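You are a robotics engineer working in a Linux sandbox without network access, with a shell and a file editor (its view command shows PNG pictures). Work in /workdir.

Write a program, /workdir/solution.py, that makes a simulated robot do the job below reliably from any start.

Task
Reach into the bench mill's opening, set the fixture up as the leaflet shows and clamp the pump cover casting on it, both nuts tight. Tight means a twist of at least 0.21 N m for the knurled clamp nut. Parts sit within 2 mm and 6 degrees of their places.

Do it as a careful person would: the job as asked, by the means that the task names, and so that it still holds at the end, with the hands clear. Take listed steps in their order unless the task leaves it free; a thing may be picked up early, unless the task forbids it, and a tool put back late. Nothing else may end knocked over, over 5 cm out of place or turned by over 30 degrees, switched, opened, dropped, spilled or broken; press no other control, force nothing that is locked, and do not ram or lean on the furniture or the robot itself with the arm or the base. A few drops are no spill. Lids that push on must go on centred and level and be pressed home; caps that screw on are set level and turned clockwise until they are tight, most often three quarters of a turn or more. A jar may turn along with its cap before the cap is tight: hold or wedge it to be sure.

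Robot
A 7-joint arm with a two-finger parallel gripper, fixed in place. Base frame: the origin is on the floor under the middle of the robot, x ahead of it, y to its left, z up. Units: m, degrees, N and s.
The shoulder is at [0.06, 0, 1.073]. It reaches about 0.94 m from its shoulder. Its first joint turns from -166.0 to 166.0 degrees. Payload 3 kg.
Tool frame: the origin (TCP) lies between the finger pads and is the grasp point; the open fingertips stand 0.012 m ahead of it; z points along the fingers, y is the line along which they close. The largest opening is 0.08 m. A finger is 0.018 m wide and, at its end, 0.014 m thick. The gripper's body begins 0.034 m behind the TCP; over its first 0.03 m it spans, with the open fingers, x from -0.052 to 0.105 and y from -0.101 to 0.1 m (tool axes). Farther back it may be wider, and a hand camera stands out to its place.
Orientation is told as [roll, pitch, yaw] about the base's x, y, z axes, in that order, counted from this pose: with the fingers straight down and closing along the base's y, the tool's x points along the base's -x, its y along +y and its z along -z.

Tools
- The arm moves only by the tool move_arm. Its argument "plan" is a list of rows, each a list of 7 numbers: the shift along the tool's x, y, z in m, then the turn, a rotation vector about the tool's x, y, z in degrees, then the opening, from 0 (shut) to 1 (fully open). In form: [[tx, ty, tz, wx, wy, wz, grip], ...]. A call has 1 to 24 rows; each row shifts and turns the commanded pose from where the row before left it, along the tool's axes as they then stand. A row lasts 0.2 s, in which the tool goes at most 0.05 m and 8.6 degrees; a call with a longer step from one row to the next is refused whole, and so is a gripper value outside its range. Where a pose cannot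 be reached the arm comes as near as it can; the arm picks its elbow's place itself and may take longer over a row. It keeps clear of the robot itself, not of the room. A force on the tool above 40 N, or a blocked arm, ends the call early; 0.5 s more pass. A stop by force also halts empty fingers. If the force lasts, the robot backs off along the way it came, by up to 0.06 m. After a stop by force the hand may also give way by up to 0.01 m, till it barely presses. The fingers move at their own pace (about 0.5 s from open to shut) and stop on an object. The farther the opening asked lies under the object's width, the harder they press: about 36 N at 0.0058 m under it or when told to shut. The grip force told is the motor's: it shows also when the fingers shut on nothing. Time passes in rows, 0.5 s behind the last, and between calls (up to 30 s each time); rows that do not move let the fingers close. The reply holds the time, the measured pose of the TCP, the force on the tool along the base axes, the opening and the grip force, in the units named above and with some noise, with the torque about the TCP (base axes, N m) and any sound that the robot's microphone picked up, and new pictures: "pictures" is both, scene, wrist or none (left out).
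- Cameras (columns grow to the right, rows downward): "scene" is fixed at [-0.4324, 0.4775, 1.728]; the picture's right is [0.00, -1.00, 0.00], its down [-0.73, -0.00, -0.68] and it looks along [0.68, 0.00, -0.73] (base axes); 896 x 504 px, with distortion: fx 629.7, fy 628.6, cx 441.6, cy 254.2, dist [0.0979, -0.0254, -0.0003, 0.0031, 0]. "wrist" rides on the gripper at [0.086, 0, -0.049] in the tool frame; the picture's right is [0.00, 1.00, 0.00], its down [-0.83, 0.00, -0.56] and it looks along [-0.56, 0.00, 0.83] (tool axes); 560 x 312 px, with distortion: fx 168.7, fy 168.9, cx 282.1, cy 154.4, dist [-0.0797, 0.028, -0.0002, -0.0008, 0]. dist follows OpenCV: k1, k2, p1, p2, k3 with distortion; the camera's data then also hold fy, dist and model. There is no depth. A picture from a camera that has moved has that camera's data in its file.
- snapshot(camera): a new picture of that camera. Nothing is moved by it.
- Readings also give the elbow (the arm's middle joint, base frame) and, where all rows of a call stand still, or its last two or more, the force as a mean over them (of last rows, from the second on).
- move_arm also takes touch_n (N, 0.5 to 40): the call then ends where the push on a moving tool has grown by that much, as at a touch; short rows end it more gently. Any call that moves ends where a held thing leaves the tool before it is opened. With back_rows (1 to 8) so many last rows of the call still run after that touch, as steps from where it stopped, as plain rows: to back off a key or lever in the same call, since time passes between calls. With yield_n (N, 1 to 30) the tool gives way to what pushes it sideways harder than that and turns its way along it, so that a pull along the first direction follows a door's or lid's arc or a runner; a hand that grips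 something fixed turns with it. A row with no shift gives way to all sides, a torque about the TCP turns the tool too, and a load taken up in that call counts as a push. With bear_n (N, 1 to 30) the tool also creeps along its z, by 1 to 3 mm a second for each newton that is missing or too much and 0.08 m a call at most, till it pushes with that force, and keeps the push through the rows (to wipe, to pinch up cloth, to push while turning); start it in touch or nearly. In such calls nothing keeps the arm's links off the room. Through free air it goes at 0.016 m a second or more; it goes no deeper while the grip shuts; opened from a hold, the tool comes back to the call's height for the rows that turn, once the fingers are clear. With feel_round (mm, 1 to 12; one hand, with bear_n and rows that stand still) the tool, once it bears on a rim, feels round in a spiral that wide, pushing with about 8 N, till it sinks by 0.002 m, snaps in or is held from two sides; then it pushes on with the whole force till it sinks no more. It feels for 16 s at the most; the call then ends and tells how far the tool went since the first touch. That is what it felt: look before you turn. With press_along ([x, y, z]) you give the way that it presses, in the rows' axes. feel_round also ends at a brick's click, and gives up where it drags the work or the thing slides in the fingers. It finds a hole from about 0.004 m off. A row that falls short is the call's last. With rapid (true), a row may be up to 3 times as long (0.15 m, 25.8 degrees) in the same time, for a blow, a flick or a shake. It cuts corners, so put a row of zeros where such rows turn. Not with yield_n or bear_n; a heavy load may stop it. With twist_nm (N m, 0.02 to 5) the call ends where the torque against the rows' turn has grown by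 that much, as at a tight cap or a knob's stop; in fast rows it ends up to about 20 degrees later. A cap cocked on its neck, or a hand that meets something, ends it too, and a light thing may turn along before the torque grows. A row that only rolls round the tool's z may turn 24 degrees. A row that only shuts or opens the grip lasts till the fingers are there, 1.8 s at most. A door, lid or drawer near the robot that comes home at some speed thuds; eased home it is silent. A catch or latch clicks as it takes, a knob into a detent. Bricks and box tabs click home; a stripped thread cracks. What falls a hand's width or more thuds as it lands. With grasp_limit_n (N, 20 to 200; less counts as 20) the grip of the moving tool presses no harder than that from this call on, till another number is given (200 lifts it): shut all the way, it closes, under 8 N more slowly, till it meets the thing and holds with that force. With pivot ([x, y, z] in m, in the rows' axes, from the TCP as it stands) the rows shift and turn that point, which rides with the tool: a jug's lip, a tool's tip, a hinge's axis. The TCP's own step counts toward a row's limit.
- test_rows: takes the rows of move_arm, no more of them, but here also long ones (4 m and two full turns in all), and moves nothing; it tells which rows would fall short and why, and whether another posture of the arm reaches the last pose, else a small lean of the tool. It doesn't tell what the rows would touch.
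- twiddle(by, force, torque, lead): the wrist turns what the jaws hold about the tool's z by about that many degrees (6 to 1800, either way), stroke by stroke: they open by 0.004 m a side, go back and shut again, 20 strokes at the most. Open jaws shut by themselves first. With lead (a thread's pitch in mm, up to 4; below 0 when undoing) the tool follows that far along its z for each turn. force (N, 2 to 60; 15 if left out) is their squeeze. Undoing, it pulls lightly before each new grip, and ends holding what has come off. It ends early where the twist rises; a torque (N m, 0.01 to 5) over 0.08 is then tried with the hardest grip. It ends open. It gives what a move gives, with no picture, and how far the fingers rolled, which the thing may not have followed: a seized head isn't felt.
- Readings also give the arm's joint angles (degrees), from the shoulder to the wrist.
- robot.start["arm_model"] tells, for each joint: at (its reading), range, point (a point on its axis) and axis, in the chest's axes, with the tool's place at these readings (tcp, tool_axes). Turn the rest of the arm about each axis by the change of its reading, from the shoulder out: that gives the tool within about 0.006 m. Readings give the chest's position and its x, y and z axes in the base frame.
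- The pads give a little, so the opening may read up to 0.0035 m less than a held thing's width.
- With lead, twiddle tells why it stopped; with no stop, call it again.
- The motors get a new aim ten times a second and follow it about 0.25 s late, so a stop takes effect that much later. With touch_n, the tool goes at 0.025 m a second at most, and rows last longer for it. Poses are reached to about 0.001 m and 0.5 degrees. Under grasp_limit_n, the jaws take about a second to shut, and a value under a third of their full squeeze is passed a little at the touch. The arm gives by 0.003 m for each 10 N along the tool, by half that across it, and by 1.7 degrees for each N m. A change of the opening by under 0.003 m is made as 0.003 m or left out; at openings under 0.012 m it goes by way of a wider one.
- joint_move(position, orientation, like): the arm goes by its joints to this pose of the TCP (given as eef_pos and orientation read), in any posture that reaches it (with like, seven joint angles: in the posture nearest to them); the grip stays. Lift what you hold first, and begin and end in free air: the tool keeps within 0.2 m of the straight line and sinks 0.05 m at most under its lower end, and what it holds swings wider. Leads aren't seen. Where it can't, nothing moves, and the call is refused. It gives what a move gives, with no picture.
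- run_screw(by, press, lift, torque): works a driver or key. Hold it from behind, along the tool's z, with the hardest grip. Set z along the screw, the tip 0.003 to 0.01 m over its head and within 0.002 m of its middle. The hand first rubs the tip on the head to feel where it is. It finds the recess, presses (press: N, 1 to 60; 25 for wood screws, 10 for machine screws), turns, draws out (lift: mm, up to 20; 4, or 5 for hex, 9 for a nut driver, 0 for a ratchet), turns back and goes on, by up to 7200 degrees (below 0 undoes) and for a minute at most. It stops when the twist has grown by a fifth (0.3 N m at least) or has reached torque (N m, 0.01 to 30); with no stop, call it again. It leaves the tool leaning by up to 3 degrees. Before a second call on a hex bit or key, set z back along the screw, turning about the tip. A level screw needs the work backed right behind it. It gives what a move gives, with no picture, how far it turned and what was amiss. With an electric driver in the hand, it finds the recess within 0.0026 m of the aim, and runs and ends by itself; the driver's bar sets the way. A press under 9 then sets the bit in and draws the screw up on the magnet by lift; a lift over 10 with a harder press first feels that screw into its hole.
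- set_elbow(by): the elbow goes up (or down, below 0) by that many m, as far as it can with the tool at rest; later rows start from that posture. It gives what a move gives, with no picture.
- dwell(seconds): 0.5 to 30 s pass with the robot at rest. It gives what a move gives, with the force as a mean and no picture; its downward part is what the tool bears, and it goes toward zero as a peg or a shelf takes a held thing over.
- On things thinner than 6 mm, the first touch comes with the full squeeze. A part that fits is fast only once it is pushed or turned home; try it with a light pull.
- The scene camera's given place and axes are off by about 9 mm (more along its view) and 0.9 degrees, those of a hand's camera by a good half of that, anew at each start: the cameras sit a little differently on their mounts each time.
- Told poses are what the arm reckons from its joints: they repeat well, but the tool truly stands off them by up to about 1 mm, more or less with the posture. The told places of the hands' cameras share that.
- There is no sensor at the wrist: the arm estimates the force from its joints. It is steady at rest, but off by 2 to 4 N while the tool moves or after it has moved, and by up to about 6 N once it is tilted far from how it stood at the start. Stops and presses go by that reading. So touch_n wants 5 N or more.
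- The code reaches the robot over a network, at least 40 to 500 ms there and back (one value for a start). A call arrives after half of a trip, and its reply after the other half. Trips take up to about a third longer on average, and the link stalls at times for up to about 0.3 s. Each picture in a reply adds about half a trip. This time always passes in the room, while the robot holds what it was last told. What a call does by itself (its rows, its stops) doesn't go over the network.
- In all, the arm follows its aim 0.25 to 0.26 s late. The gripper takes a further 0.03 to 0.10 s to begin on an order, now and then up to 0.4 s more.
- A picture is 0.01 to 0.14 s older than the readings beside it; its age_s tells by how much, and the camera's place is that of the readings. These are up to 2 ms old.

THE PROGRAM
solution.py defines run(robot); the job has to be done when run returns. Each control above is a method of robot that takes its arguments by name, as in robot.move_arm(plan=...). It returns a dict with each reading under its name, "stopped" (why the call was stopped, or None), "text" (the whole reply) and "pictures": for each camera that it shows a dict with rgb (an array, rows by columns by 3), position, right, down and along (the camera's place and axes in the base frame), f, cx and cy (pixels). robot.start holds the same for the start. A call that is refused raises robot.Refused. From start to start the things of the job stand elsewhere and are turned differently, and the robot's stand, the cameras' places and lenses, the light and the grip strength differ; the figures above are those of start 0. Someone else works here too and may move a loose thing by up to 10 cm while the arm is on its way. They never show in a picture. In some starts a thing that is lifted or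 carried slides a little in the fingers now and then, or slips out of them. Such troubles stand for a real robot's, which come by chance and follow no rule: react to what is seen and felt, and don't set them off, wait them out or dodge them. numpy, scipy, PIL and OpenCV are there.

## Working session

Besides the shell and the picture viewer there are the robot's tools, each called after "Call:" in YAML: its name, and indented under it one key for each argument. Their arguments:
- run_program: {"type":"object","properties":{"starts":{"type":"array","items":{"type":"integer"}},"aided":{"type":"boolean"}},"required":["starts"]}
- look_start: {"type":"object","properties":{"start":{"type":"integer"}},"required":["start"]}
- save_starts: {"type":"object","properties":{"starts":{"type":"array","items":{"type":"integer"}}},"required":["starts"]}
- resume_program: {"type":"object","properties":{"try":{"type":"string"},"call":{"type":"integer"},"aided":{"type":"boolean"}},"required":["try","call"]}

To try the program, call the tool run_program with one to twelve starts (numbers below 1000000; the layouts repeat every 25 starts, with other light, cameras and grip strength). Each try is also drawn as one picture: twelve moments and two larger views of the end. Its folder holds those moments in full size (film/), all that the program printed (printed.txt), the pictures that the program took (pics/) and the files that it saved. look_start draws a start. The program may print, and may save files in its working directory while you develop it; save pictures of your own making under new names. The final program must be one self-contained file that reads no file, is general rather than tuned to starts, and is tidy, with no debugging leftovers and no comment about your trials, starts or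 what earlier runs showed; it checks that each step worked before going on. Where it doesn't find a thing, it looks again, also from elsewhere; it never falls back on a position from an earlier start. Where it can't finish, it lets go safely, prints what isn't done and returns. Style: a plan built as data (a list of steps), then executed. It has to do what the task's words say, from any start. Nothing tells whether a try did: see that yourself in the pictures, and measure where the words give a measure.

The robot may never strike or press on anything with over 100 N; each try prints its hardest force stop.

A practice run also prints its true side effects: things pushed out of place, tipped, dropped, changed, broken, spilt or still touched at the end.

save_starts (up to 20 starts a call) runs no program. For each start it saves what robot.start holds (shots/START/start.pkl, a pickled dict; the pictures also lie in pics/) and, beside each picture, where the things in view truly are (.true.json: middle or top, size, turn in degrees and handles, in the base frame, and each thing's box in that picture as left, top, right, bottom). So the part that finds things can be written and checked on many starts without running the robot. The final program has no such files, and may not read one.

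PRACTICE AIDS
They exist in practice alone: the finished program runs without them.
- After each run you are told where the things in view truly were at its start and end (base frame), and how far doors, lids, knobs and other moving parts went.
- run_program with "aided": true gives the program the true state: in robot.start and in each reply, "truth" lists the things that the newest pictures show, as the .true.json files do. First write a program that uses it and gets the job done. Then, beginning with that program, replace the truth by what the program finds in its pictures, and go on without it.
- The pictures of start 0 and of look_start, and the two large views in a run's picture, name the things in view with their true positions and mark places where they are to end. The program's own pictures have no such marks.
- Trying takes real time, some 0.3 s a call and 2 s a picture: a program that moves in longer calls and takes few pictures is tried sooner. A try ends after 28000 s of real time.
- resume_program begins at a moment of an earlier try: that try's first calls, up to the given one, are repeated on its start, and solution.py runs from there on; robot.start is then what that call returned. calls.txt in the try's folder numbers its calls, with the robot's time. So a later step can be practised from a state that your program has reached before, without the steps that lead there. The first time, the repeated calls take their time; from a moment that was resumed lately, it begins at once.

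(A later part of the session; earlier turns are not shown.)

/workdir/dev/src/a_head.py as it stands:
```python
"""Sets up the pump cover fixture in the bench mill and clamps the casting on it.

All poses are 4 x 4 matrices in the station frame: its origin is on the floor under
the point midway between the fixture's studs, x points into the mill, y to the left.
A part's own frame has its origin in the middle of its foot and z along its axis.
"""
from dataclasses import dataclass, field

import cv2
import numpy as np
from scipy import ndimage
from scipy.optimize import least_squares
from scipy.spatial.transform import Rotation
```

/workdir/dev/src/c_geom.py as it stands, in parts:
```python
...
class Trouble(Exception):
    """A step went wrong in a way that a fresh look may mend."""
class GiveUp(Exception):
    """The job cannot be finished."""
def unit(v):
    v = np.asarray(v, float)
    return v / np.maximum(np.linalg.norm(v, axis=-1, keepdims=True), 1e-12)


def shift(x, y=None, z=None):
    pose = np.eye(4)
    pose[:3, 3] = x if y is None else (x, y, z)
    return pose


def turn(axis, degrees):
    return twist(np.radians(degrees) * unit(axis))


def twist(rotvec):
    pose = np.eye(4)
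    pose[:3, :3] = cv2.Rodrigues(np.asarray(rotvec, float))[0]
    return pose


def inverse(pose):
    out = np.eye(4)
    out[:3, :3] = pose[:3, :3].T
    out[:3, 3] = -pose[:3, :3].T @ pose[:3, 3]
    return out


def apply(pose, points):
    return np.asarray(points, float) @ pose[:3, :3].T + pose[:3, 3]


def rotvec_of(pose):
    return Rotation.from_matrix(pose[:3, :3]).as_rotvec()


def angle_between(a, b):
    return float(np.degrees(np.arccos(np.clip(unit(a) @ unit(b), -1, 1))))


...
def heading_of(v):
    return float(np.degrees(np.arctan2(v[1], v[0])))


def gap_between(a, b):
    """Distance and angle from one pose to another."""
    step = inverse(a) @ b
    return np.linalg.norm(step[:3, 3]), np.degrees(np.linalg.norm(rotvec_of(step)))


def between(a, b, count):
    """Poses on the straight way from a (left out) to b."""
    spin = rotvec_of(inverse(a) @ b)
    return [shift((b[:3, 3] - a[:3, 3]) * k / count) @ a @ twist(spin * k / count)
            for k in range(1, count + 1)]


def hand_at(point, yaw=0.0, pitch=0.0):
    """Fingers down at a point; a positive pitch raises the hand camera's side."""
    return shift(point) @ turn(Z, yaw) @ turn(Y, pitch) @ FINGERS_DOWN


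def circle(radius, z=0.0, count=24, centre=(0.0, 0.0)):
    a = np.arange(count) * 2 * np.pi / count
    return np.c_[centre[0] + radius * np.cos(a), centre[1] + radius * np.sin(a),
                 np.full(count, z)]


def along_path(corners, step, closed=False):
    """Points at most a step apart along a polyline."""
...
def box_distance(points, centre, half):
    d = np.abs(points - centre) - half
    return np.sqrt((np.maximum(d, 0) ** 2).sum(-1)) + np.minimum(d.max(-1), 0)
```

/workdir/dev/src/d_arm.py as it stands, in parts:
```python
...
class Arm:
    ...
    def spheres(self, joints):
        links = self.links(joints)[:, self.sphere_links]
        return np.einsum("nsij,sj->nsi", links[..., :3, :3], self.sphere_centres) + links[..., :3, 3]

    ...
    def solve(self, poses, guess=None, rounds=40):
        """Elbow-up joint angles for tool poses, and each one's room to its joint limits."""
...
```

```bash
cd /workdir/dev/src; cat > b_model.py <<'E'
# ---------------------------------------------------------------- the station

BENCH_Z, BOARD_Z, TRAY_Z, SLIDE_Z, PLATE_Z, STUD_TOP = 0.730, 0.745, 0.762, 0.810, 0.834, 0.889
BENCH_FRONT = -0.257
MILL_FRONT, MILL_SIDE, WALL = -0.155, 0.205, 0.010
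WALL_PROFILE = [(-0.155, 0.73), (-0.155, 0.80), (0.085, 0.86), (0.14, 0.97), (0.17, 1.2), (0.17, 1.6)]
LEAFLET_FOOT = [(0.205, 0.245), (0.105, 0.655)]
LEAFLET_RISE = (0.130, 0.032, 0.275)
PAD_HOLES = [(0.0, 0.051), (0.0, -0.051), (-0.045, 0.0)]
PIN_HOLES = [(-0.036, 0.036), (-0.036, -0.036)]
POST_HOLES = [(0.0, 0.116), (0.0, -0.116)]
STUDS = [(0.0, 0.086), (0.0, -0.086)]
RINGS = np.array([(x, y, PLATE_Z) for x, y in PAD_HOLES + PIN_HOLES + POST_HOLES])
RING_RADII = (0.0053, 0.011)
BOARD_SIZES = {"left": (0.25, 0.15), "right": (0.15, 0.15)}
WASHER_PEGS = [(-0.0856, 0.03), (-0.0856, -0.03)]

# ---------------------------------------------------------------- the robot

STRAIGHT_ELBOW = 28.0
FULL_OPENING = 0.08
FINGERTIP = 0.012

E
cat > e_world.py <<'E'
# ---------------------------------------------------------------- what is in the way

def hull_planes(corners):
    """Rows (normal, offset) of a convex solid, negative inside."""
    return np.unique(ConvexHull(corners).equations.round(7), axis=0)


def box_corners(xs, ys, zs):
    return np.array([(x, y, z) for x in xs for y in ys for z in zs])


def box_edges(centre, half, step):
    corners = box_corners((-1, 1), (-1, 1), (-1, 1))
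    pairs = [(a, b) for a in corners for b in corners if (b - a).sum() == 2 == abs(b - a).sum()]
    return np.vstack([along_path([centre + a * half, centre + b * half], step) for a, b in pairs])


def hand_boxes(opening):
    """The gripper as boxes (pose, half sizes) in the tool frame; the finger pads come first."""
    g = opening / 2
    spans = [((-0.009, 0.009), (s * g, s * (g + 0.0145)), (-0.007, FINGERTIP)) for s in (1, -1)]
    spans += [((-0.0105, 0.0105), (s * (g + a), s * (g + b)), zs) for s in (1, -1) for a, b, zs in
              [(0.009, 0.021, (-0.015, -0.006)), (0.012, 0.0265, (-0.036, -0.015))]]
    spans += [((-0.021, 0.021), (-0.101, 0.101), (-0.055, -0.034)),
              ((-0.027, 0.027), (-0.104, 0.104), (-0.080, -0.055)),
              ((-0.032, 0.032), (-0.104, 0.104), (-0.115, -0.080)),
              ((-0.053, -0.030), (-0.017, 0.017), (-0.093, -0.055)),
              ((-0.042, 0.042), (-0.090, 0.090), (-0.155, -0.115)),
              ((0.030, 0.075), (-0.007, 0.007), (-0.112, -0.080))]
    boxes = [(shift(np.mean(s, 1)), np.abs(np.diff(s)[:, 0]) / 2) for s in spans]
    return boxes + [(shift(0.089, 0, -0.077) @ turn(Y, -34), np.array([0.013, 0.014, 0.014]))]


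@lru_cache(maxsize=None)
def hand_points(opening):
    return np.unique(np.vstack([apply(pose, box_edges(0, half, 0.03))
                                for pose, half in hand_boxes(opening)]).round(5), axis=0)


class World:
    """The furniture as convex solids, the boards, and the parts as last seen."""

    def __init__(self):
        self.boards = {}
        self.parts = []
        self.fixed = [box_corners((BENCH_FRONT, 0.6), (-1.5, 0.9), (0.6, BENCH_Z)),
                      box_corners((0.5, 0.6), (-1.5, 1.5), (0.0, 2.0)),
                      box_corners((0.185, 0.5), (-0.41, -0.235), (BENCH_Z, 0.765))]
        self.fixed += self.mill_solids() + [self.leaflet_solid()]
        rims = [along_path([(x, s * y, z) for x, z in WALL_PROFILE[:5]], 0.006)
                for s in (1, -1) for y in (MILL_SIDE, MILL_SIDE - WALL)]
        rims.append(along_path([(MILL_FRONT, s * MILL_SIDE, 0.785) for s in (1, -1)], 0.006))
        rims += [circle(0.004, z, 6, xy) for xy in STUDS for z in np.arange(STUD_TOP, PLATE_Z, -0.006)]
        self.rims = np.vstack(rims)
        self.rebuild()

    @staticmethod
    def mill_solids():
        sides = (-MILL_SIDE, MILL_SIDE)
        solids = [box_corners((MILL_FRONT, 0.5), sides, (BENCH_Z, TRAY_Z)),
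                  box_corners((MILL_FRONT, MILL_FRONT + 0.006), sides, (BENCH_Z, 0.785)),
                  box_corners((-0.093, 0.075), (-0.172, 0.172), (BENCH_Z, SLIDE_Z)),
                  box_corners((-0.112, 0.3), (-0.095, 0.095), (BENCH_Z, 0.79)),
                  box_corners((-0.076, 0.06), (-0.146, 0.146), (BENCH_Z, PLATE_Z)),
                  box_corners((0.17, 0.5), sides, (0.93, 1.6))]
        for s in (1, -1):
            for edge in (WALL_PROFILE[:3], WALL_PROFILE[2:5]):
                outline = edge + [(0.5, edge[-1][1]), (0.5, BENCH_Z), (edge[0][0], BENCH_Z)]
                solids.append(np.array([(x, s * y, z) for x, z in outline
                                        for y in (MILL_SIDE, MILL_SIDE - WALL)]))
        return solids

    @staticmethod
    def leaflet_solid():
        foot = np.c_[LEAFLET_FOOT, [BENCH_Z] * 2] - 0.01 * X
        return np.vstack([foot, foot + LEAFLET_RISE, foot + np.multiply(LEAFLET_RISE, (2, 2, 0))])

    def board_corners(self, name):
        x, y = np.array(BOARD_SIZES[name]) / 2
        return apply(self.boards[name], [(x, y, 0), (x, -y, 0), (-x, -y, 0), (-x, y, 0)])

    def rebuild(self):
        """Takes in the boards' present poses."""
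        tops = [self.board_corners(name) for name in self.boards]
        solids = self.fixed + [np.vstack([top, top - (BOARD_Z - BENCH_Z) * Z]) for top in tops]
        planes = [hull_planes(corners) for corners in solids]
        self.planes = np.vstack(planes).astype(np.float32)
        self.firsts = np.cumsum([0] + [len(p) for p in planes[:-1]])
        self.edges = np.vstack([self.rims] + [along_path(top, 0.006, True) for top in tops])

    def distance(self, points):
        """From points to the nearest solid; negative inside."""
        flat = np.asarray(points, np.float32).reshape(-1, 3)
        heights = self.planes[:, :3] @ flat.T + self.planes[:, 3:]
        solids = [h.max(0) for h in np.split(heights, self.firsts[1:])]
        return np.min(solids, 0).reshape(np.shape(points)[:-1])

    def in_sight(self, eyes, point, room=0.0):
        """Whether the furniture leaves the line from each eye to a point free."""
        eyes = np.atleast_2d(eyes)
        steps = np.linspace(0.0, 1.0, 60)[:, None, None] ** 1.5
        return self.distance(point + steps * (eyes - point)).min(0) > room

    def floor_under(self, point, inset=0.0):
        """Height of the level surface under a point, or None off the furniture."""
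        x, y = point[:2]
        for name, pose in self.boards.items():
            local = apply(inverse(pose), [x, y, BOARD_Z])[:2]
            if (np.abs(local) < np.array(BOARD_SIZES[name]) / 2 - inset).all():
                return BOARD_Z
        if abs(y) < MILL_SIDE and x > MILL_FRONT:
            if -0.076 < x < 0.06 and abs(y) < 0.146:
                return PLATE_Z
            return SLIDE_Z if -0.093 < x < 0.075 and abs(y) < 0.172 else TRAY_Z
        return BENCH_Z if x > BENCH_FRONT + inset else None

    def cloud(self, without=()):
        return np.vstack([self.edges] + [p.points() for p in self.parts if p not in without])

    def hand_room(self, poses, opening, without=(), reach=0.03):
        """For each tool pose, the gripper's distance from everything, capped at reach."""
        poses = np.asarray(poses).reshape(-1, 4, 4)
        own = hand_points(round(opening, 3))
        room = self.distance(own @ poses[:, :3, :3].swapaxes(1, 2) + poses[:, None, :3, 3]).min(1)
        room = np.minimum(room, reach)
        cloud = self.cloud(without)
        for k in np.flatnonzero(room > 0):
            room[k] = min(room[k], hand_distance(apply(inverse(poses[k]), cloud), opening, reach))
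        return room

    def part_room(self, part, poses, without=()):
        """For each pose of a part, its distance from the furniture and the other parts."""
        poses = np.asarray(poses).reshape(-1, 4, 4)
        points = part.shape.points @ poses[:, :3, :3].swapaxes(1, 2) + poses[:, None, :3, 3]
        others = cKDTree(self.cloud((part, *without))).query(points, distance_upper_bound=0.05)[0]
        return np.minimum(self.distance(points), others - 0.002).min(1)


@lru_cache(maxsize=None)
def stacked_hand_boxes(opening):
    poses, halves = zip(*hand_boxes(opening))
    return np.array([inverse(p) for p in poses]), np.array(halves)[:, None]


def hand_distance(points, opening, reach, first_box=0):
    """Least distance from points in the tool frame to the gripper."""
    near = points[box_distance(points, (0.027, 0, -0.072), (0.082, 0.104, 0.084)) < reach]
    if not len(near):
        return reach
    frames, halves = (a[first_box:] for a in stacked_hand_boxes(round(opening, 3)))
    local = near @ frames[:, :3, :3].swapaxes(1, 2) + frames[:, None, :3, 3]
    return min(reach, box_distance(local, 0, halves).min())


E
cat > f_camera.py <<'E'
# ---------------------------------------------------------------- pictures and the fixture plate

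class View:
    """A picture and its camera, whose pose follows the rig's calibration."""

    def __init__(self, picture, rig, on_hand=True):
        self.rgb = np.asarray(picture["rgb"], np.float32)
        self.size = np.array(self.rgb.shape[1::-1])
        self.focal = np.array([picture["f"], picture.get("fy", picture["f"])])
        self.centre = np.array([picture["cx"], picture["cy"]])
        self.dist = np.array(picture.get("dist", np.zeros(5)), float)
        axes = np.array([picture["right"], picture["down"], picture["along"]]).T
        self.told = shift(picture["position"])
        self.told[:3, :3] = Rotation.from_matrix(axes).as_matrix()
        self.rig, self.on_hand = rig, on_hand
        self.opening = FULL_OPENING
        self.cache = {}

    @property
    def pose(self):
        return self.rig.base @ self.told @ (self.rig.camera_error if self.on_hand else np.eye(4))

    @property
    def tool(self):
        return self.rig.base @ self.told @ inverse(self.rig.told_mount)

    def project(self, points, pose=None):
        pose = self.pose if pose is None else pose
        local = (np.asarray(points, float) - pose[:3, 3]) @ pose[:3, :3]
        flat = local[..., :2] / np.maximum(local[..., 2:], 1e-4)
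        x, y = flat[..., 0], flat[..., 1]
        k1, k2, p1, p2 = self.dist[:4]
        r2 = np.minimum(x * x + y * y, 6.0 if self.on_hand else 1.5)
        radial = 1 + k1 * r2 + k2 * r2 * r2
        bent = np.stack([x * radial + 2 * p1 * x * y + p2 * (r2 + 2 * x * x),
                         y * radial + 2 * p2 * x * y + p1 * (r2 + 2 * y * y)], -1)
        return bent * self.focal + self.centre

    def rays(self, pixels):
        matrix = np.diag([*self.focal, 1.0])
        matrix[:2, 2] = self.centre
        flat = cv2.undistortPointsIter(np.asarray(pixels, float).reshape(-1, 1, 2), matrix,
                                       self.dist, None, None, (3, 40, 1e-8))[:, 0]
        return unit(np.c_[flat, np.ones(len(flat))] @ self.pose[:3, :3].T)

    def on_level(self, pixels, z):
        eye, rays = self.pose[:3, 3], self.rays(pixels)
        return eye + rays * ((z - eye[2]) / np.minimum(rays[:, 2:], -1e-6))

    def sample(self, image, points, quality=cv2.INTER_LINEAR):
        pixels = self.project(points).astype(np.float32)
        return cv2.remap(image, pixels[..., 0], pixels[..., 1], quality)


@dataclass
class Rig:
    """Where the robot's base stands in the station, and how the hand camera truly sits."""
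    told_mount: np.ndarray
    base: np.ndarray = field(default_factory=lambda: np.eye(4))
    camera_error: np.ndarray = field(default_factory=lambda: np.eye(4))

    @property
    def mount(self):
        return self.told_mount @ self.camera_error


def level_grid(xs, ys, z):
    x, y = np.meshgrid(xs, ys, indexing="ij")
    return np.stack([x, y, np.full_like(x, z)], -1)


def find_plate(view, step=0.002):
    """How many of the plate's seven painted rings match at best, and the plate's pose."""
    grid = level_grid(np.arange(-1.0, 1.1, step), np.arange(-1.0, 1.0, step), PLATE_Z)
    grid[..., :2] += view.rig.base[:2, 3]
    image = np.log(view.sample(view.rgb, grid) + 25)
    radius = np.hypot(*np.meshgrid(*[np.arange(-8, 9) * step] * 2))
    paint, around = (radius > 0.0055) & (radius < 0.0105), (radius > 0.0125) & (radius < 0.0165)
    kernel = np.float32(paint / paint.sum() - around / around.sum())
    red, green, blue = cv2.split(cv2.filter2D(image, -1, kernel))
    rings = [np.minimum(red, (red + green) / 2 - blue), np.minimum(np.minimum(red, green), blue),
             np.minimum(red, red - green)]
    rings = [cv2.dilate(np.clip(r / 0.35, -0.3, 1), np.ones((3, 3))) for r in rings]
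    maps = [rings[0]] * 3 + [rings[1]] * 2 + [rings[2]] * 2
    seeds = np.argwhere((rings[0] > 0.5) & (red > 0.1))
    best = 0.0, np.eye(4)
    for yaw in np.arange(-180, 180, 1.5) if len(seeds) else ():
        offsets = np.round(apply(turn(Z, yaw), RINGS)[:, :2] / step).astype(int)
        for first in offsets[:3]:
            cells = np.clip(seeds[:, None] + offsets - first, 0, np.array(grid.shape[:2]) - 1)
            scores = sum(m[cells[:, k, 0], cells[:, k, 1]] for k, m in enumerate(maps))
            if scores.max() > best[0]:
                place = grid[0, 0, :2] + (seeds[scores.argmax()] - first) * step
                best = scores.max(), shift(*place, 0) @ turn(Z, yaw)
    return best


def peak(scores):
    """The best cell of a score map to a fraction of a cell, or None on the map's border."""
    i, j = np.unravel_index(scores.argmax(), scores.shape)
    if not (0 < i < scores.shape[0] - 1 and 0 < j < scores.shape[1] - 1):
        return None
    rows = scores[i - 1:i + 2, j], scores[i, j - 1:j + 2]
    return np.array([i, j]) + [(a - c) / min(2 * (a + c - 2 * b), -1e-9) for a, b, c in rows]


def find_ring(view, expected, search, step=0.00025):
    """The middle of the painted ring near a point of the plate, or None."""
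    half, spare = int(0.015 / step), int(search / step)
    offsets = np.arange(-half - spare, half + spare + 1) * step
    grid = level_grid(offsets, offsets, 0.0)
    patch = view.sample(np.ascontiguousarray(view.rgb[..., 0]), grid + expected, cv2.INTER_CUBIC)
    radius = np.linalg.norm(grid[spare:-spare, spare:-spare], axis=-1)
    ring = cv2.GaussianBlur(np.float32((radius > RING_RADII[0]) & (radius < RING_RADII[1])), (0, 0), 2)
    scores = cv2.matchTemplate(patch, ring, cv2.TM_CCOEFF_NORMED)
    cell = peak(scores)
    if cell is None or scores.max() < 0.8:
        return None
    return expected + np.r_[(cell - spare) * step, 0]


def calibrate(rig, views, searches=(0.014, 0.005, 0.002)):
    """Fits the base's place and the camera's mounting to the rings; gives rings used and error."""
    for search in searches:
        found = [(view, ring, find_ring(view, ring, search)) for view in views for ring in RINGS]
        seen = [(view, ring, view.project(at)) for view, ring, at in found if at is not None]
        if len(seen) < 3 * len(views):
            return len(seen), np.inf
        base = rig.base

        def adjust(x):
            rig.base = shift(*x[:2], 0) @ twist(x[2] * Z) @ base
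            rig.camera_error = shift(x[3:6]) @ twist(x[6:9])

        def misses(x):
            adjust(x)
            pixels = [view.project(ring) - pixel for view, ring, pixel in seen]
            return np.r_[np.concatenate(pixels), 30 * x[3:6], 15 * x[6:9]]

        start = np.r_[0, 0, 0, rig.camera_error[:3, 3], rotvec_of(rig.camera_error)]
        fit = least_squares(misses, start, loss="soft_l1", f_scale=0.3, x_scale=0.01)
        adjust(fit.x)
    return len(seen), float(np.median(np.abs(fit.fun)))


E
cat > h_hand.py <<'E'
# ---------------------------------------------------------------- moving

class Lost(Trouble):
    """The held part has left the fingers."""


class Hand:
    """The robot's tool, moved in the station frame along ways that are checked first."""

    def __init__(self, robot, world):
        self.robot, self.world = robot, world
        self.reply = robot.start
        self.arm = Arm(robot.start)
        self.rig = Rig(np.eye(4))
        self.rig.told_mount = inverse(self.pose) @ self.view_of(robot.start, "wrist").told
        self.grip = 1.0
        self.held = None
        self.in_hand = None

    @property
    def pose(self):
        pose = shift(self.reply["eef_pos"])
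        pose[:3, :3] = Rotation.from_euler("xyz", self.reply["orientation"], degrees=True).as_matrix()
        return self.rig.base @ pose @ FINGERS_DOWN

    @property
    def joints(self):
        return np.array(self.reply["joint angles"], float)

    @property
    def opening(self):
        return self.reply["finger_gap"]

    @property
    def force(self):
        return self.rig.base[:3, :3] @ self.reply["force"]

    def view_of(self, reply, camera):
        view = View(reply["pictures"][camera], self.rig, camera == "wrist")
        view.opening = self.opening
        return view

    def look(self, camera="wrist"):
        return self.view_of(self.robot.snapshot(camera=camera), camera)

    def call(self, control, **arguments):
        self.reply = getattr(self.robot, control)(**arguments)
        return self.reply["stopped"]

    def rows_to(self, poses):
        rows, last = [], self.pose
        for pose in poses:
            step = inverse(last) @ pose
            rows.append([*step[:3, 3].tolist(), *np.degrees(rotvec_of(step)).tolist(), self.grip])
            last = pose
        return rows

    def line(self, goal, step=0.03, **options):
        """Goes straight to a pose; gives why it stopped early, or None."""
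        while True:
            distance, angle = gap_between(self.pose, goal)
            count = int(max(distance / step, angle / 8)) + 1
            rows = self.rows_to(between(self.pose, goal, count)[:24])
            stopped = self.call("move_arm", plan=rows, **options)
            if stopped or count <= 24:
                return stopped

    def set_opening(self, opening, **options):
        self.grip = float(np.clip(opening / FULL_OPENING, 0, 1))
        return self.call("move_arm", plan=[[0, 0, 0, 0, 0, 0, self.grip]], **options)

    def posture(self, poses):
        """Joint angles for poses, and their room to the joint limits."""
        self.arm.base = self.rig.base
        return self.arm.solve(poses)

    def link_room(self, joints):
        self.arm.base = self.rig.base
        return (self.world.distance(self.arm.spheres(joints)) - self.arm.radii).min(1)

    def room_along(self, postures):
        """The room of hand, links and held part at each of some postures."""
        links = self.link_room(postures)
        poses = self.arm.tools(postures)
        room = np.minimum(links, self.world.hand_room(poses, self.opening, (self.held,)))
        if self.held:
            room = np.minimum(room, self.world.part_room(self.held, poses @ self.in_hand))
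        return room

    def way_is_free(self, postures, margin):
        """Whether joint moves through postures keep a margin, or what room their ends have."""
        steps = [np.linspace(a, b, int(np.abs(b - a).max() / 1.5) + 3)
                 for a, b in zip(postures, postures[1:])]
        way = np.vstack(steps)
        room = self.room_along(way)
        tools = self.arm.tools(way)
        if tools[:, 2, 3].min() < min(tools[0, 2, 3], tools[-1, 2, 3]) - 0.04:
            return False
        needed = np.full(len(way), margin)
        for end in (0, -1):
            gone = np.linalg.norm(tools[:, :3, 3] - tools[end, :3, 3], axis=1)
            needed = np.minimum(needed, max(room[end] - 0.002, 0.0005) + 0.25 * gone)
        return bool((room >= needed)[1:].all())

    def ways_to(self, goal):
        """Lists of poses by which to reach a goal, the plainest first."""
        def raised(pose, z, back):
            return shift(-back, 0, max(z - pose[2, 3], 0.02)) @ pose
        start = self.pose
        yield [goal]
        for z in (0.0, 0.86, 0.93, 1.0, 1.08):
            for back in (0.0, 0.07):
                over_start, over_goal = raised(start, z, back), raised(goal, z, back)
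                yield [over_goal, goal]
                yield [over_start, goal]
                yield [over_start, over_goal, goal]
                middle = (over_start[:3, 3] + over_goal[:3, 3]) / 2
                middle[0] = min(middle[0], -0.1)
                yield [over_start, hand_at(middle + 0.03 * Z), over_goal, goal]

    def travel(self, goal):
        """Goes through free air to a pose, in the elbow-up posture."""
        refused = 0
        for margin in (0.02, 0.008):
            for way in self.ways_to(goal):
                postures, limits = self.posture(way)
                if limits.min() < 0.5 or not self.way_is_free([self.joints, *postures], margin):
                    continue
                try:
                    for pose, joints in zip(way, postures):
                        self.swing(pose, joints)
                    return
                except self.robot.Refused:
                    refused += 1
                    if refused > 5:
                        break
        raise Trouble("no free way for the arm")

    def swing(self, pose, joints):
        local = inverse(self.rig.base) @ pose @ FINGERS_DOWN
        angles = Rotation.from_matrix(local[:3, :3]).as_euler("xyz", degrees=True)
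        stopped = self.call("joint_move", position=local[:3, 3].tolist(),
                            orientation=angles.tolist(), like=joints.tolist())
        if stopped:
            raise Trouble(f"the arm was stopped on its way: {stopped}")

    def viewpoints(self, target, distance, away_from=None, steepest=0.0):
        """Tool poses from which the hand camera sees a point, the best first."""
        poses, costs = [], []
        mount = self.rig.mount
        for yaw in range(-120, 181, 20):
            for pitch in (-15, 0, 17, 34):
                for slant in (-20, 0, 12):
                    pose = hand_at((0, 0, 0), yaw, pitch)
                    sight = (pose @ mount @ turn(X, -slant))[:3, 2]
                    pose[:3, 3] = target - distance * sight - (pose @ mount)[:3, 3]
                    cost = abs(angle_between(sight, -Z) - steepest) / 25 + abs(slant) / 40
                    if away_from is not None:
                        cost += max(0, 45 - angle_between(sight, away_from)) / 8
                    poses.append(pose)
                    costs.append(cost)
        poses, costs = np.array(poses), np.array(costs)
        good = self.world.in_sight((poses @ mount)[:, :3, 3], target)
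        poses, costs = poses[good], costs[good]
        if not len(poses):
            return []
        joints, limits = self.posture(poses)
        room = np.minimum(self.world.hand_room(poses, self.opening), self.link_room(joints))
        costs += np.abs(joints - self.joints).max(1) / 90 + np.maximum(0, 15 - limits) / 15
        return [poses[k] for k in np.argsort(costs) if limits[k] > 3 and room[k] > 0.012]

    def look_at(self, target, distance, away_from=None, steepest=0.0):
        """A picture of a point from about a distance, or from farther off if need be."""
        for farther in (0.0, 0.04, 0.09, 0.16):
            for pose in self.viewpoints(np.asarray(target), distance + farther, away_from, steepest)[:3]:
                try:
                    self.travel(pose)
                    return self.look()
                except Trouble:
                    continue
        raise Trouble("no place to look from")


PLATE_VIEWS = [((-0.07, 0.0, 0.98), 0, 0), ((-0.03, 0.02, 0.94), 55, -12),
               ((-0.04, 0.0, 0.93), 0, 22), ((-0.03, -0.02, 0.94), -55, -12),
               ((-0.04, 0.0, 0.925), 0, -5)]


def spot_plate(hand):
    """Finds the plate roughly, turning the hand and looking again until it shows."""
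    views = [hand.view_of(hand.robot.start, camera) for camera in ("wrist", "scene")]
    for turns in range(8):
        for view in views:
            score, plate = find_plate(view)
            if score > 5.0:
                hand.rig.base = inverse(plate) @ hand.rig.base
                return
        place = hand.pose[:3, 3]
        toward = unit((place - hand.arm.shoulder) * (1, 1, 0))
        swing = turn(Z, (0, 30, -60, -30, 120, 30, -180, 90)[turns])
        place = hand.arm.shoulder + 0.33 * swing[:3, :3] @ toward + 0.12 * Z
        hand.line(hand_at(place, heading_of(place - hand.arm.shoulder)))
        views = [hand.look("wrist"), hand.look("scene")]
    raise GiveUp("the fixture plate was not found")


def take_bearings(hand):
    """Finds the fixture plate exactly and calibrates the hand camera on its rings."""
    spot_plate(hand)
    for attempt in range(3):
        views = []
        for place, yaw, pitch in PLATE_VIEWS:
            hand.travel(hand_at(np.add(place, 0.015 * attempt * Z), yaw + 8 * attempt, pitch))
            views.append(hand.look())
            score, plate = find_plate(views[0]) if len(views) == 1 else (0, None)
            if score > 5.0:
                hand.rig.base = inverse(plate) @ hand.rig.base
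        rings, error = calibrate(hand.rig, views)
        if rings >= 20 and error < 0.3:
            return views
    raise GiveUp("the fixture plate could not be measured")


E
sed -i 's/^from dataclasses import dataclass, field/from dataclasses import dataclass, field\nfrom functools import lru_cache/; s/^from scipy.spatial.transform/from scipy.spatial import ConvexHull, cKDTree\nfrom scipy.spatial.transform/' a_head.py
cd ..; cat > build.py <<'E'
import glob,sys
src=''.join(open(f).read() for f in sorted(glob.glob('/workdir/dev/src/*.py')))
open('/workdir/dev/lib.py','w').write(src)
out=src+''.join('\n'+open(f).read() for f in sys.argv[1:])
open('/workdir/solution.py','w').write(out.rstrip('\n')+'\n')
E
cat > x_shape.py <<'E'
import pickle
def run(robot):
    W=World(); h=Hand(robot,W); log=[]
    views=take_bearings(h); print('base',inverse(h.rig.base)[:3,3],h.rig.camera_error[:3,3],np.degrees(rotvec_of(h.rig.camera_error)),h.reply['time'])
    W.boards={'left':shift(-0.076,0.32,BOARD_Z),'right':shift(-0.132,-0.31,BOARD_Z)};W.rebuild()
    def err(g): d=inverse(g)@h.pose; return np.round(d[:3,3]*1000,1),np.round(np.degrees(rotvec_of(d)),1)
    def touch(tag,p,yaw,pitch,drop):
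        g=hand_at(p,yaw,pitch); h.travel(g); print(' arrive',err(g),np.round(h.joints-h.posture(g)[0][0]))
        s=h.line(shift(0,0,-drop)@g,step=0.002,touch_n=6); h.call('dwell',seconds=0.5)
        print(tag,h.pose[:3,3].round(4),h.force.round(1),bool(s)); h.line(g)
    h.set_opening(0)
    touch('plate',(0,0,0.86),90,0,0.02)
    touch('stud',(0,0.086,0.92),90,0,0.025); touch('stud',(0,-0.086,0.92),-90,0,0.025)
    touch('tray',(-0.13,0,0.80),0,0,0.035) if False else None
    touch('cam45',(-0.05,0.55,0.785),-90,-45,0.04); touch('cam60',(-0.05,0.55,0.81),-90,-60,0.05)
    touch('box45',(-0.05,0.55,0.77),90,45,0.03);touch('box65',(-0.05,0.55,0.785),90,65,0.04)
    c=h.view_of(robot.start,'scene').pose
    def show(tag,views):
        p0=h.pose
        for z,xa in views:
            g=shift(c[:3,3]+c[:3,2]*0.32); g[:3,:3]=np.c_[xa,np.cross(z,xa),z]
            loc=inverse(h.rig.base)@g@FINGERS_DOWN
            try:
                h.call('joint_move',position=loc[:3,3].tolist(),orientation=Rotation.from_matrix(loc[:3,:3]).as_euler('xyz',degrees=True).tolist())
                h.line(shift(-0.15*c[:3,2])@g); h.call('dwell',seconds=0.5)
                log.append((tag,h.look('scene'),h.pose,h.opening)); h.line(g)
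            except robot.Refused as ex: print('refused',ex)
        h.swing(p0,h.posture(p0)[0][0])
    side=(-c[:3,0],c[:3,2]); under=(-c[:3,2],c[:3,0]); side2=(-c[:3,0],c[:3,1])
    for tag,p,yaw,pitch,views in [('pad',[0.529,-0.138,0.754],None,0,[]),('post',[0.407,0.094,0.762],-30,0,[side]),('nut',[0.284,-0.423,0.749],-90,0,[side]),('clamp',[0.44,-0.609,0.758],-17,0,[side2,under]),('casting',[0.603,-0.654,0.760],-50,-30,[side,side2,(turn(c[:3,1],30)[:3,:3]@under[0],turn(c[:3,1],30)[:3,:3]@under[1]),(turn(c[:3,1],-30)[:3,:3]@under[0],turn(c[:3,1],-30)[:3,:3]@under[1])])]:
        p=apply(h.rig.base,p)
        if yaw is None: continue
        g=hand_at(p,yaw,pitch); h.set_opening(0.05)
        try:
            h.travel(g@shift(0,0,-0.05)); log.append((tag+'0',h.look(),h.pose,h.opening))
            if h.line(g): print('stopped',tag); h.line(g@shift(0,0,-0.05)); continue
        except Trouble as e: print(tag,e); continue
        print(tag,err(g)); h.set_opening(0,grasp_limit_n=60); print(tag,h.opening)
        log.append((tag+'1',h.look(),h.pose,h.opening)); h.line(shift(0,0,0.06)@g); log.append((tag+'2',h.look(),h.pose,h.opening))
        h.travel(hand_at((-0.2,0.0,1.2),-30)); show(tag,views)
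        h.travel(shift(0,0,0.06)@g); h.line(shift(0,0,0.01)@g); h.line(g,step=0.003,touch_n=6); h.set_opening(0.05); h.line(g@shift(0,0,-0.06))
    pickle.dump([(t,dict(rgb=v.rgb.astype(np.uint8),pose=v.pose,focal=v.focal,centre=v.centre,dist=v.dist),p,o) for t,v,p,o in log],open('log.pkl','wb'))
E
python build.py x_shape.py; python -c "
from lib import *
import pickle,time
class R: pass
r=R(); r.start=pickle.load(open('../shots/4/start.pkl','rb')); W=World(); h=Hand(r,W); t=time.time(); spot_plate(h); print(inverse(h.rig.base).round(3),time.time()-t)
for p,y,t in PLATE_VIEWS:
    q,l=h.posture(hand_at(p,y,t)); t0=time.time(); print(q.round(),l,h.way_is_free([h.joints,q[0]],0.02),time.time()-t0)
t0=time.time();print(len(h.viewpoints(np.array([0,0.22,0.75]),0.13)),time.time()-t0)
"
```

```text
[[ 1.     0.     0.     0.518]
 [ 0.     1.     0.    -0.364]
 [ 0.     0.     1.     0.   ]
 [ 0.     0.     0.     1.   ]] 0.3128993511199951
[[-43.   4.  -0. 128.  -0.  48. -43.]] [45.82751274] True 0.009084939956665039
[[ -42.   11.    1.  125.   16.   46. -108.]] [48.94723545] True 0.008627891540527344
[[-36.  21.  -1. 110. -14.  67. -30.]] [63.5333765] True 0.004515409469604492
[[-41.  11.  -0. 130.  -6.  28.  18.]] [44.12497554] True 0.004551887512207031
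[[-42.  11.   0. 129.   5.  36. -46.]] [45.37676404] True 0.0040013790130615234
12 0.05975341796875
```

Call:
run_program:
  starts: [4]
  aided: true

```text
start 4: the program crashed; ended at 47 s after 25 calls; force stops 0; side effects: none; picture: runs/007_start4/film.png
truly, at the start (base frame, m): brass rest pad middle [0.529, -0.138, 0.742], turned -38.0 degrees; brass rest pad middle [0.298, 0.015, 0.742], turned 84.0 degrees; brass rest pad middle [0.307, -0.087, 0.742], turned -170.0 degrees; locating pin middle [0.474, 0.092, 0.75], turned -26.0 degrees; heel post middle [0.326, -0.377, 0.75], turned 10.0 degrees; strap clamp middle [0.408, -0.7, 0.751], turned -155.0 degrees; thick washer middle [0.363, -0.01, 0.755], turned 0.0 degrees; locating pin middle [0.526, 0.057, 0.75], turned 174.0 degrees; heel post middle [0.407, 0.094, 0.75], turned -19.0 degrees; strap clamp middle [0.44, -0.609, 0.751], turned -17.0 degrees; thick washer middle [0.363, -0.07, 0.755], turned 0.0 degrees; pump cover casting middle [0.603, -0.654, 0.745], turned -63.0 degrees; knurled clamp nut middle [0.29, -0.738, 0.739], turned -1.0 degrees; knurled clamp nut middle [0.284, -0.423, 0.739], turned -2.0 degrees
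truly, at the end (base frame, m): brass rest pad middle [0.529, -0.138, 0.742], turned -38.0 degrees; brass rest pad middle [0.298, 0.015, 0.742], turned 84.0 degrees; brass rest pad middle [0.307, -0.087, 0.742], turned -170.0 degrees; locating pin middle [0.474, 0.092, 0.75], turned -26.0 degrees; heel post middle [0.326, -0.377, 0.75], turned 10.0 degrees; strap clamp middle [0.408, -0.7, 0.751], turned -155.0 degrees; thick washer middle [0.363, -0.01, 0.755], turned 0.0 degrees; locating pin middle [0.526, 0.057, 0.75], turned 174.0 degrees; heel post middle [0.407, 0.094, 0.75], turned -19.0 degrees; thick washer middle [0.363, -0.07, 0.755], turned 0.0 degrees; knurled clamp nut middle [0.29, -0.738, 0.739], turned -1.0 degrees; knurled clamp nut middle [0.284, -0.423, 0.739], turned -2.0 degrees; parts board middle [0.384, -0.665, 0.737], turned -93.0 degrees
base [ 0.52428173 -0.36003717  0.        ] [ 0.0007716   0.00241881 -0.00709382] [-0.40363923  0.76420976 -0.24715599] 15.0
 arrive (array([-0. ,  0.3, -0.5]), array([ 0. ,  0. , -0.1])) [-0. -0.  0.  0.  0.  0. -0.]
plate [0.000e+00 2.000e-04 8.465e-01] [ 0.9 -0.5  0.8] True
 arrive (array([-0.2, -0.4, -0.4]), array([ 0.,  0., -0.])) [-2.  0.  2. -0. -1.  0.  0.]
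stud [3.000e-04 8.570e-02 9.008e-01] [ 0.1 -0.4  0.2] True
 arrive (array([0.1, 0. , 0. ]), array([-0.1,  0.2,  0.2])) [ 1.  0. -1. -0.  1.  0. -0.]
stud [ 0.     -0.0865  0.9005] [ 1.8 -0.8  0.6] True
Traceback (most recent call last):
  File "solution.py", line 763, in run
    touch('cam45',(-0.05,0.55,0.785),-90,-45,0.04); touch('cam60',(-0.05,0.55,0.81),-90,-60,0.05)
    ~~~~~^^^^^^^^^^^^^^^^^^^^^^^^^^^^^^^^^^^^^^^^^
  File "solution.py", line 756, in touch
    g=hand_at(p,yaw,pitch); h.travel(g); print(' arrive',err(g),np.round(h.joints-h.posture(g)[0][0]))
                            ~~~~~~~~^^^
  File "solution.py", line 661, in travel
    raise Trouble("no free way for the arm")
<run_path>.Trouble: no free way for the arm
```

```bash
cd /workdir/dev; sed -i 's/0.762, 0.810, 0.834, 0.889/0.762, 0.810, 0.8345, 0.8885/' src/b_model.py; python build.py x_shape.py; python -c "
from lib import *
import pickle,time
class R: pass
r=R(); r.start=pickle.load(open('../shots/4/start.pkl','rb')); W=World(); h=Hand(r,W); h.rig.base=shift(-.5243,.36,0)
for p,y,t in [((-0.05,0.55,0.785),-90,-45),((-0.05,0.55,0.785),-60,-45),((-0.0,0.55,0.785),120,-45),((-0.0,0.55,0.81),120,-60),((-0.0,0.55,0.77),-60,45),((-0.0,0.55,0.785),-60,65),((.079,-.294,.76),-50,-30),((.079,-.294,.76),-30,-30),((.079,-.294,.76),-40,-35),((-.084,-.249,.758),-17,0)]:
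    g=hand_at(p,y,t);q,l=h.posture(g); print(q.round(),l.round(),W.hand_room(g,0.05).round(3),h.link_room(q).round(3))
"
```

```text
[[ 90.  49. -52. 126.   4.  52. 119.]] [-1.] [0.03] [0.111]
[[ 78.  33. -40. 137. -45.  35. 119.]] [-1.] [0.03] [0.112]
[[   6.   33.    5.  122.   49.   56. -149.]] [52.] [0.03] [0.099]
[[   1.   35.    5.  117.   53.   72. -152.]] [57.] [0.027] [0.09]
[[  5.  35.   6. 121.  50.  55.  30.]] [53.] [0.025] [0.093]
[[ -1.  42.   6. 113.  54.  75.  25.]] [57.] [0.019] [0.068]
[[-50.  73.   0.  58.   0.  19.  -1.]] [26.] [-0.005] [-0.008]
[[-54.  74.   5.  55.  16.  24. -36.]] [25.] [-0.003] [0.001]
[[-53.  73.   5.  60.  11.  13. -23.]] [26.] [-0.005] [-0.01]
[[-58.  55.  -0.  82.  -0.  43. -41.]] [44.] [-0.018] [0.038]
```

```bash
cd /workdir; ls; ls dev dev/src runs; wc -l dev/src/*.py
```

```text
dev
pics
runs
shots
solution.py
start0
v
dev:
__pycache__
ba0.py
base.py
build.py
cal.py
coarse.py
geo0.py
geo1.py
he4.pkl
he7.pkl
lay.py
lib.py
sheet.py
src
stations.pkl
t_geo.py
t_ik.py
x_shape.py

dev/src:
a_head.py
b_model.py
c_geom.py
d_arm.py
e_world.py
f_camera.py
h_hand.py

runs:
002_start1
004_start7
005_start4
006_start4
007_start4
   16 dev/src/a_head.py
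   23 dev/src/b_model.py
  101 dev/src/c_geom.py
   85 dev/src/d_arm.py
  154 dev/src/e_world.py
  145 dev/src/f_camera.py
  223 dev/src/h_hand.py
  747 total
```

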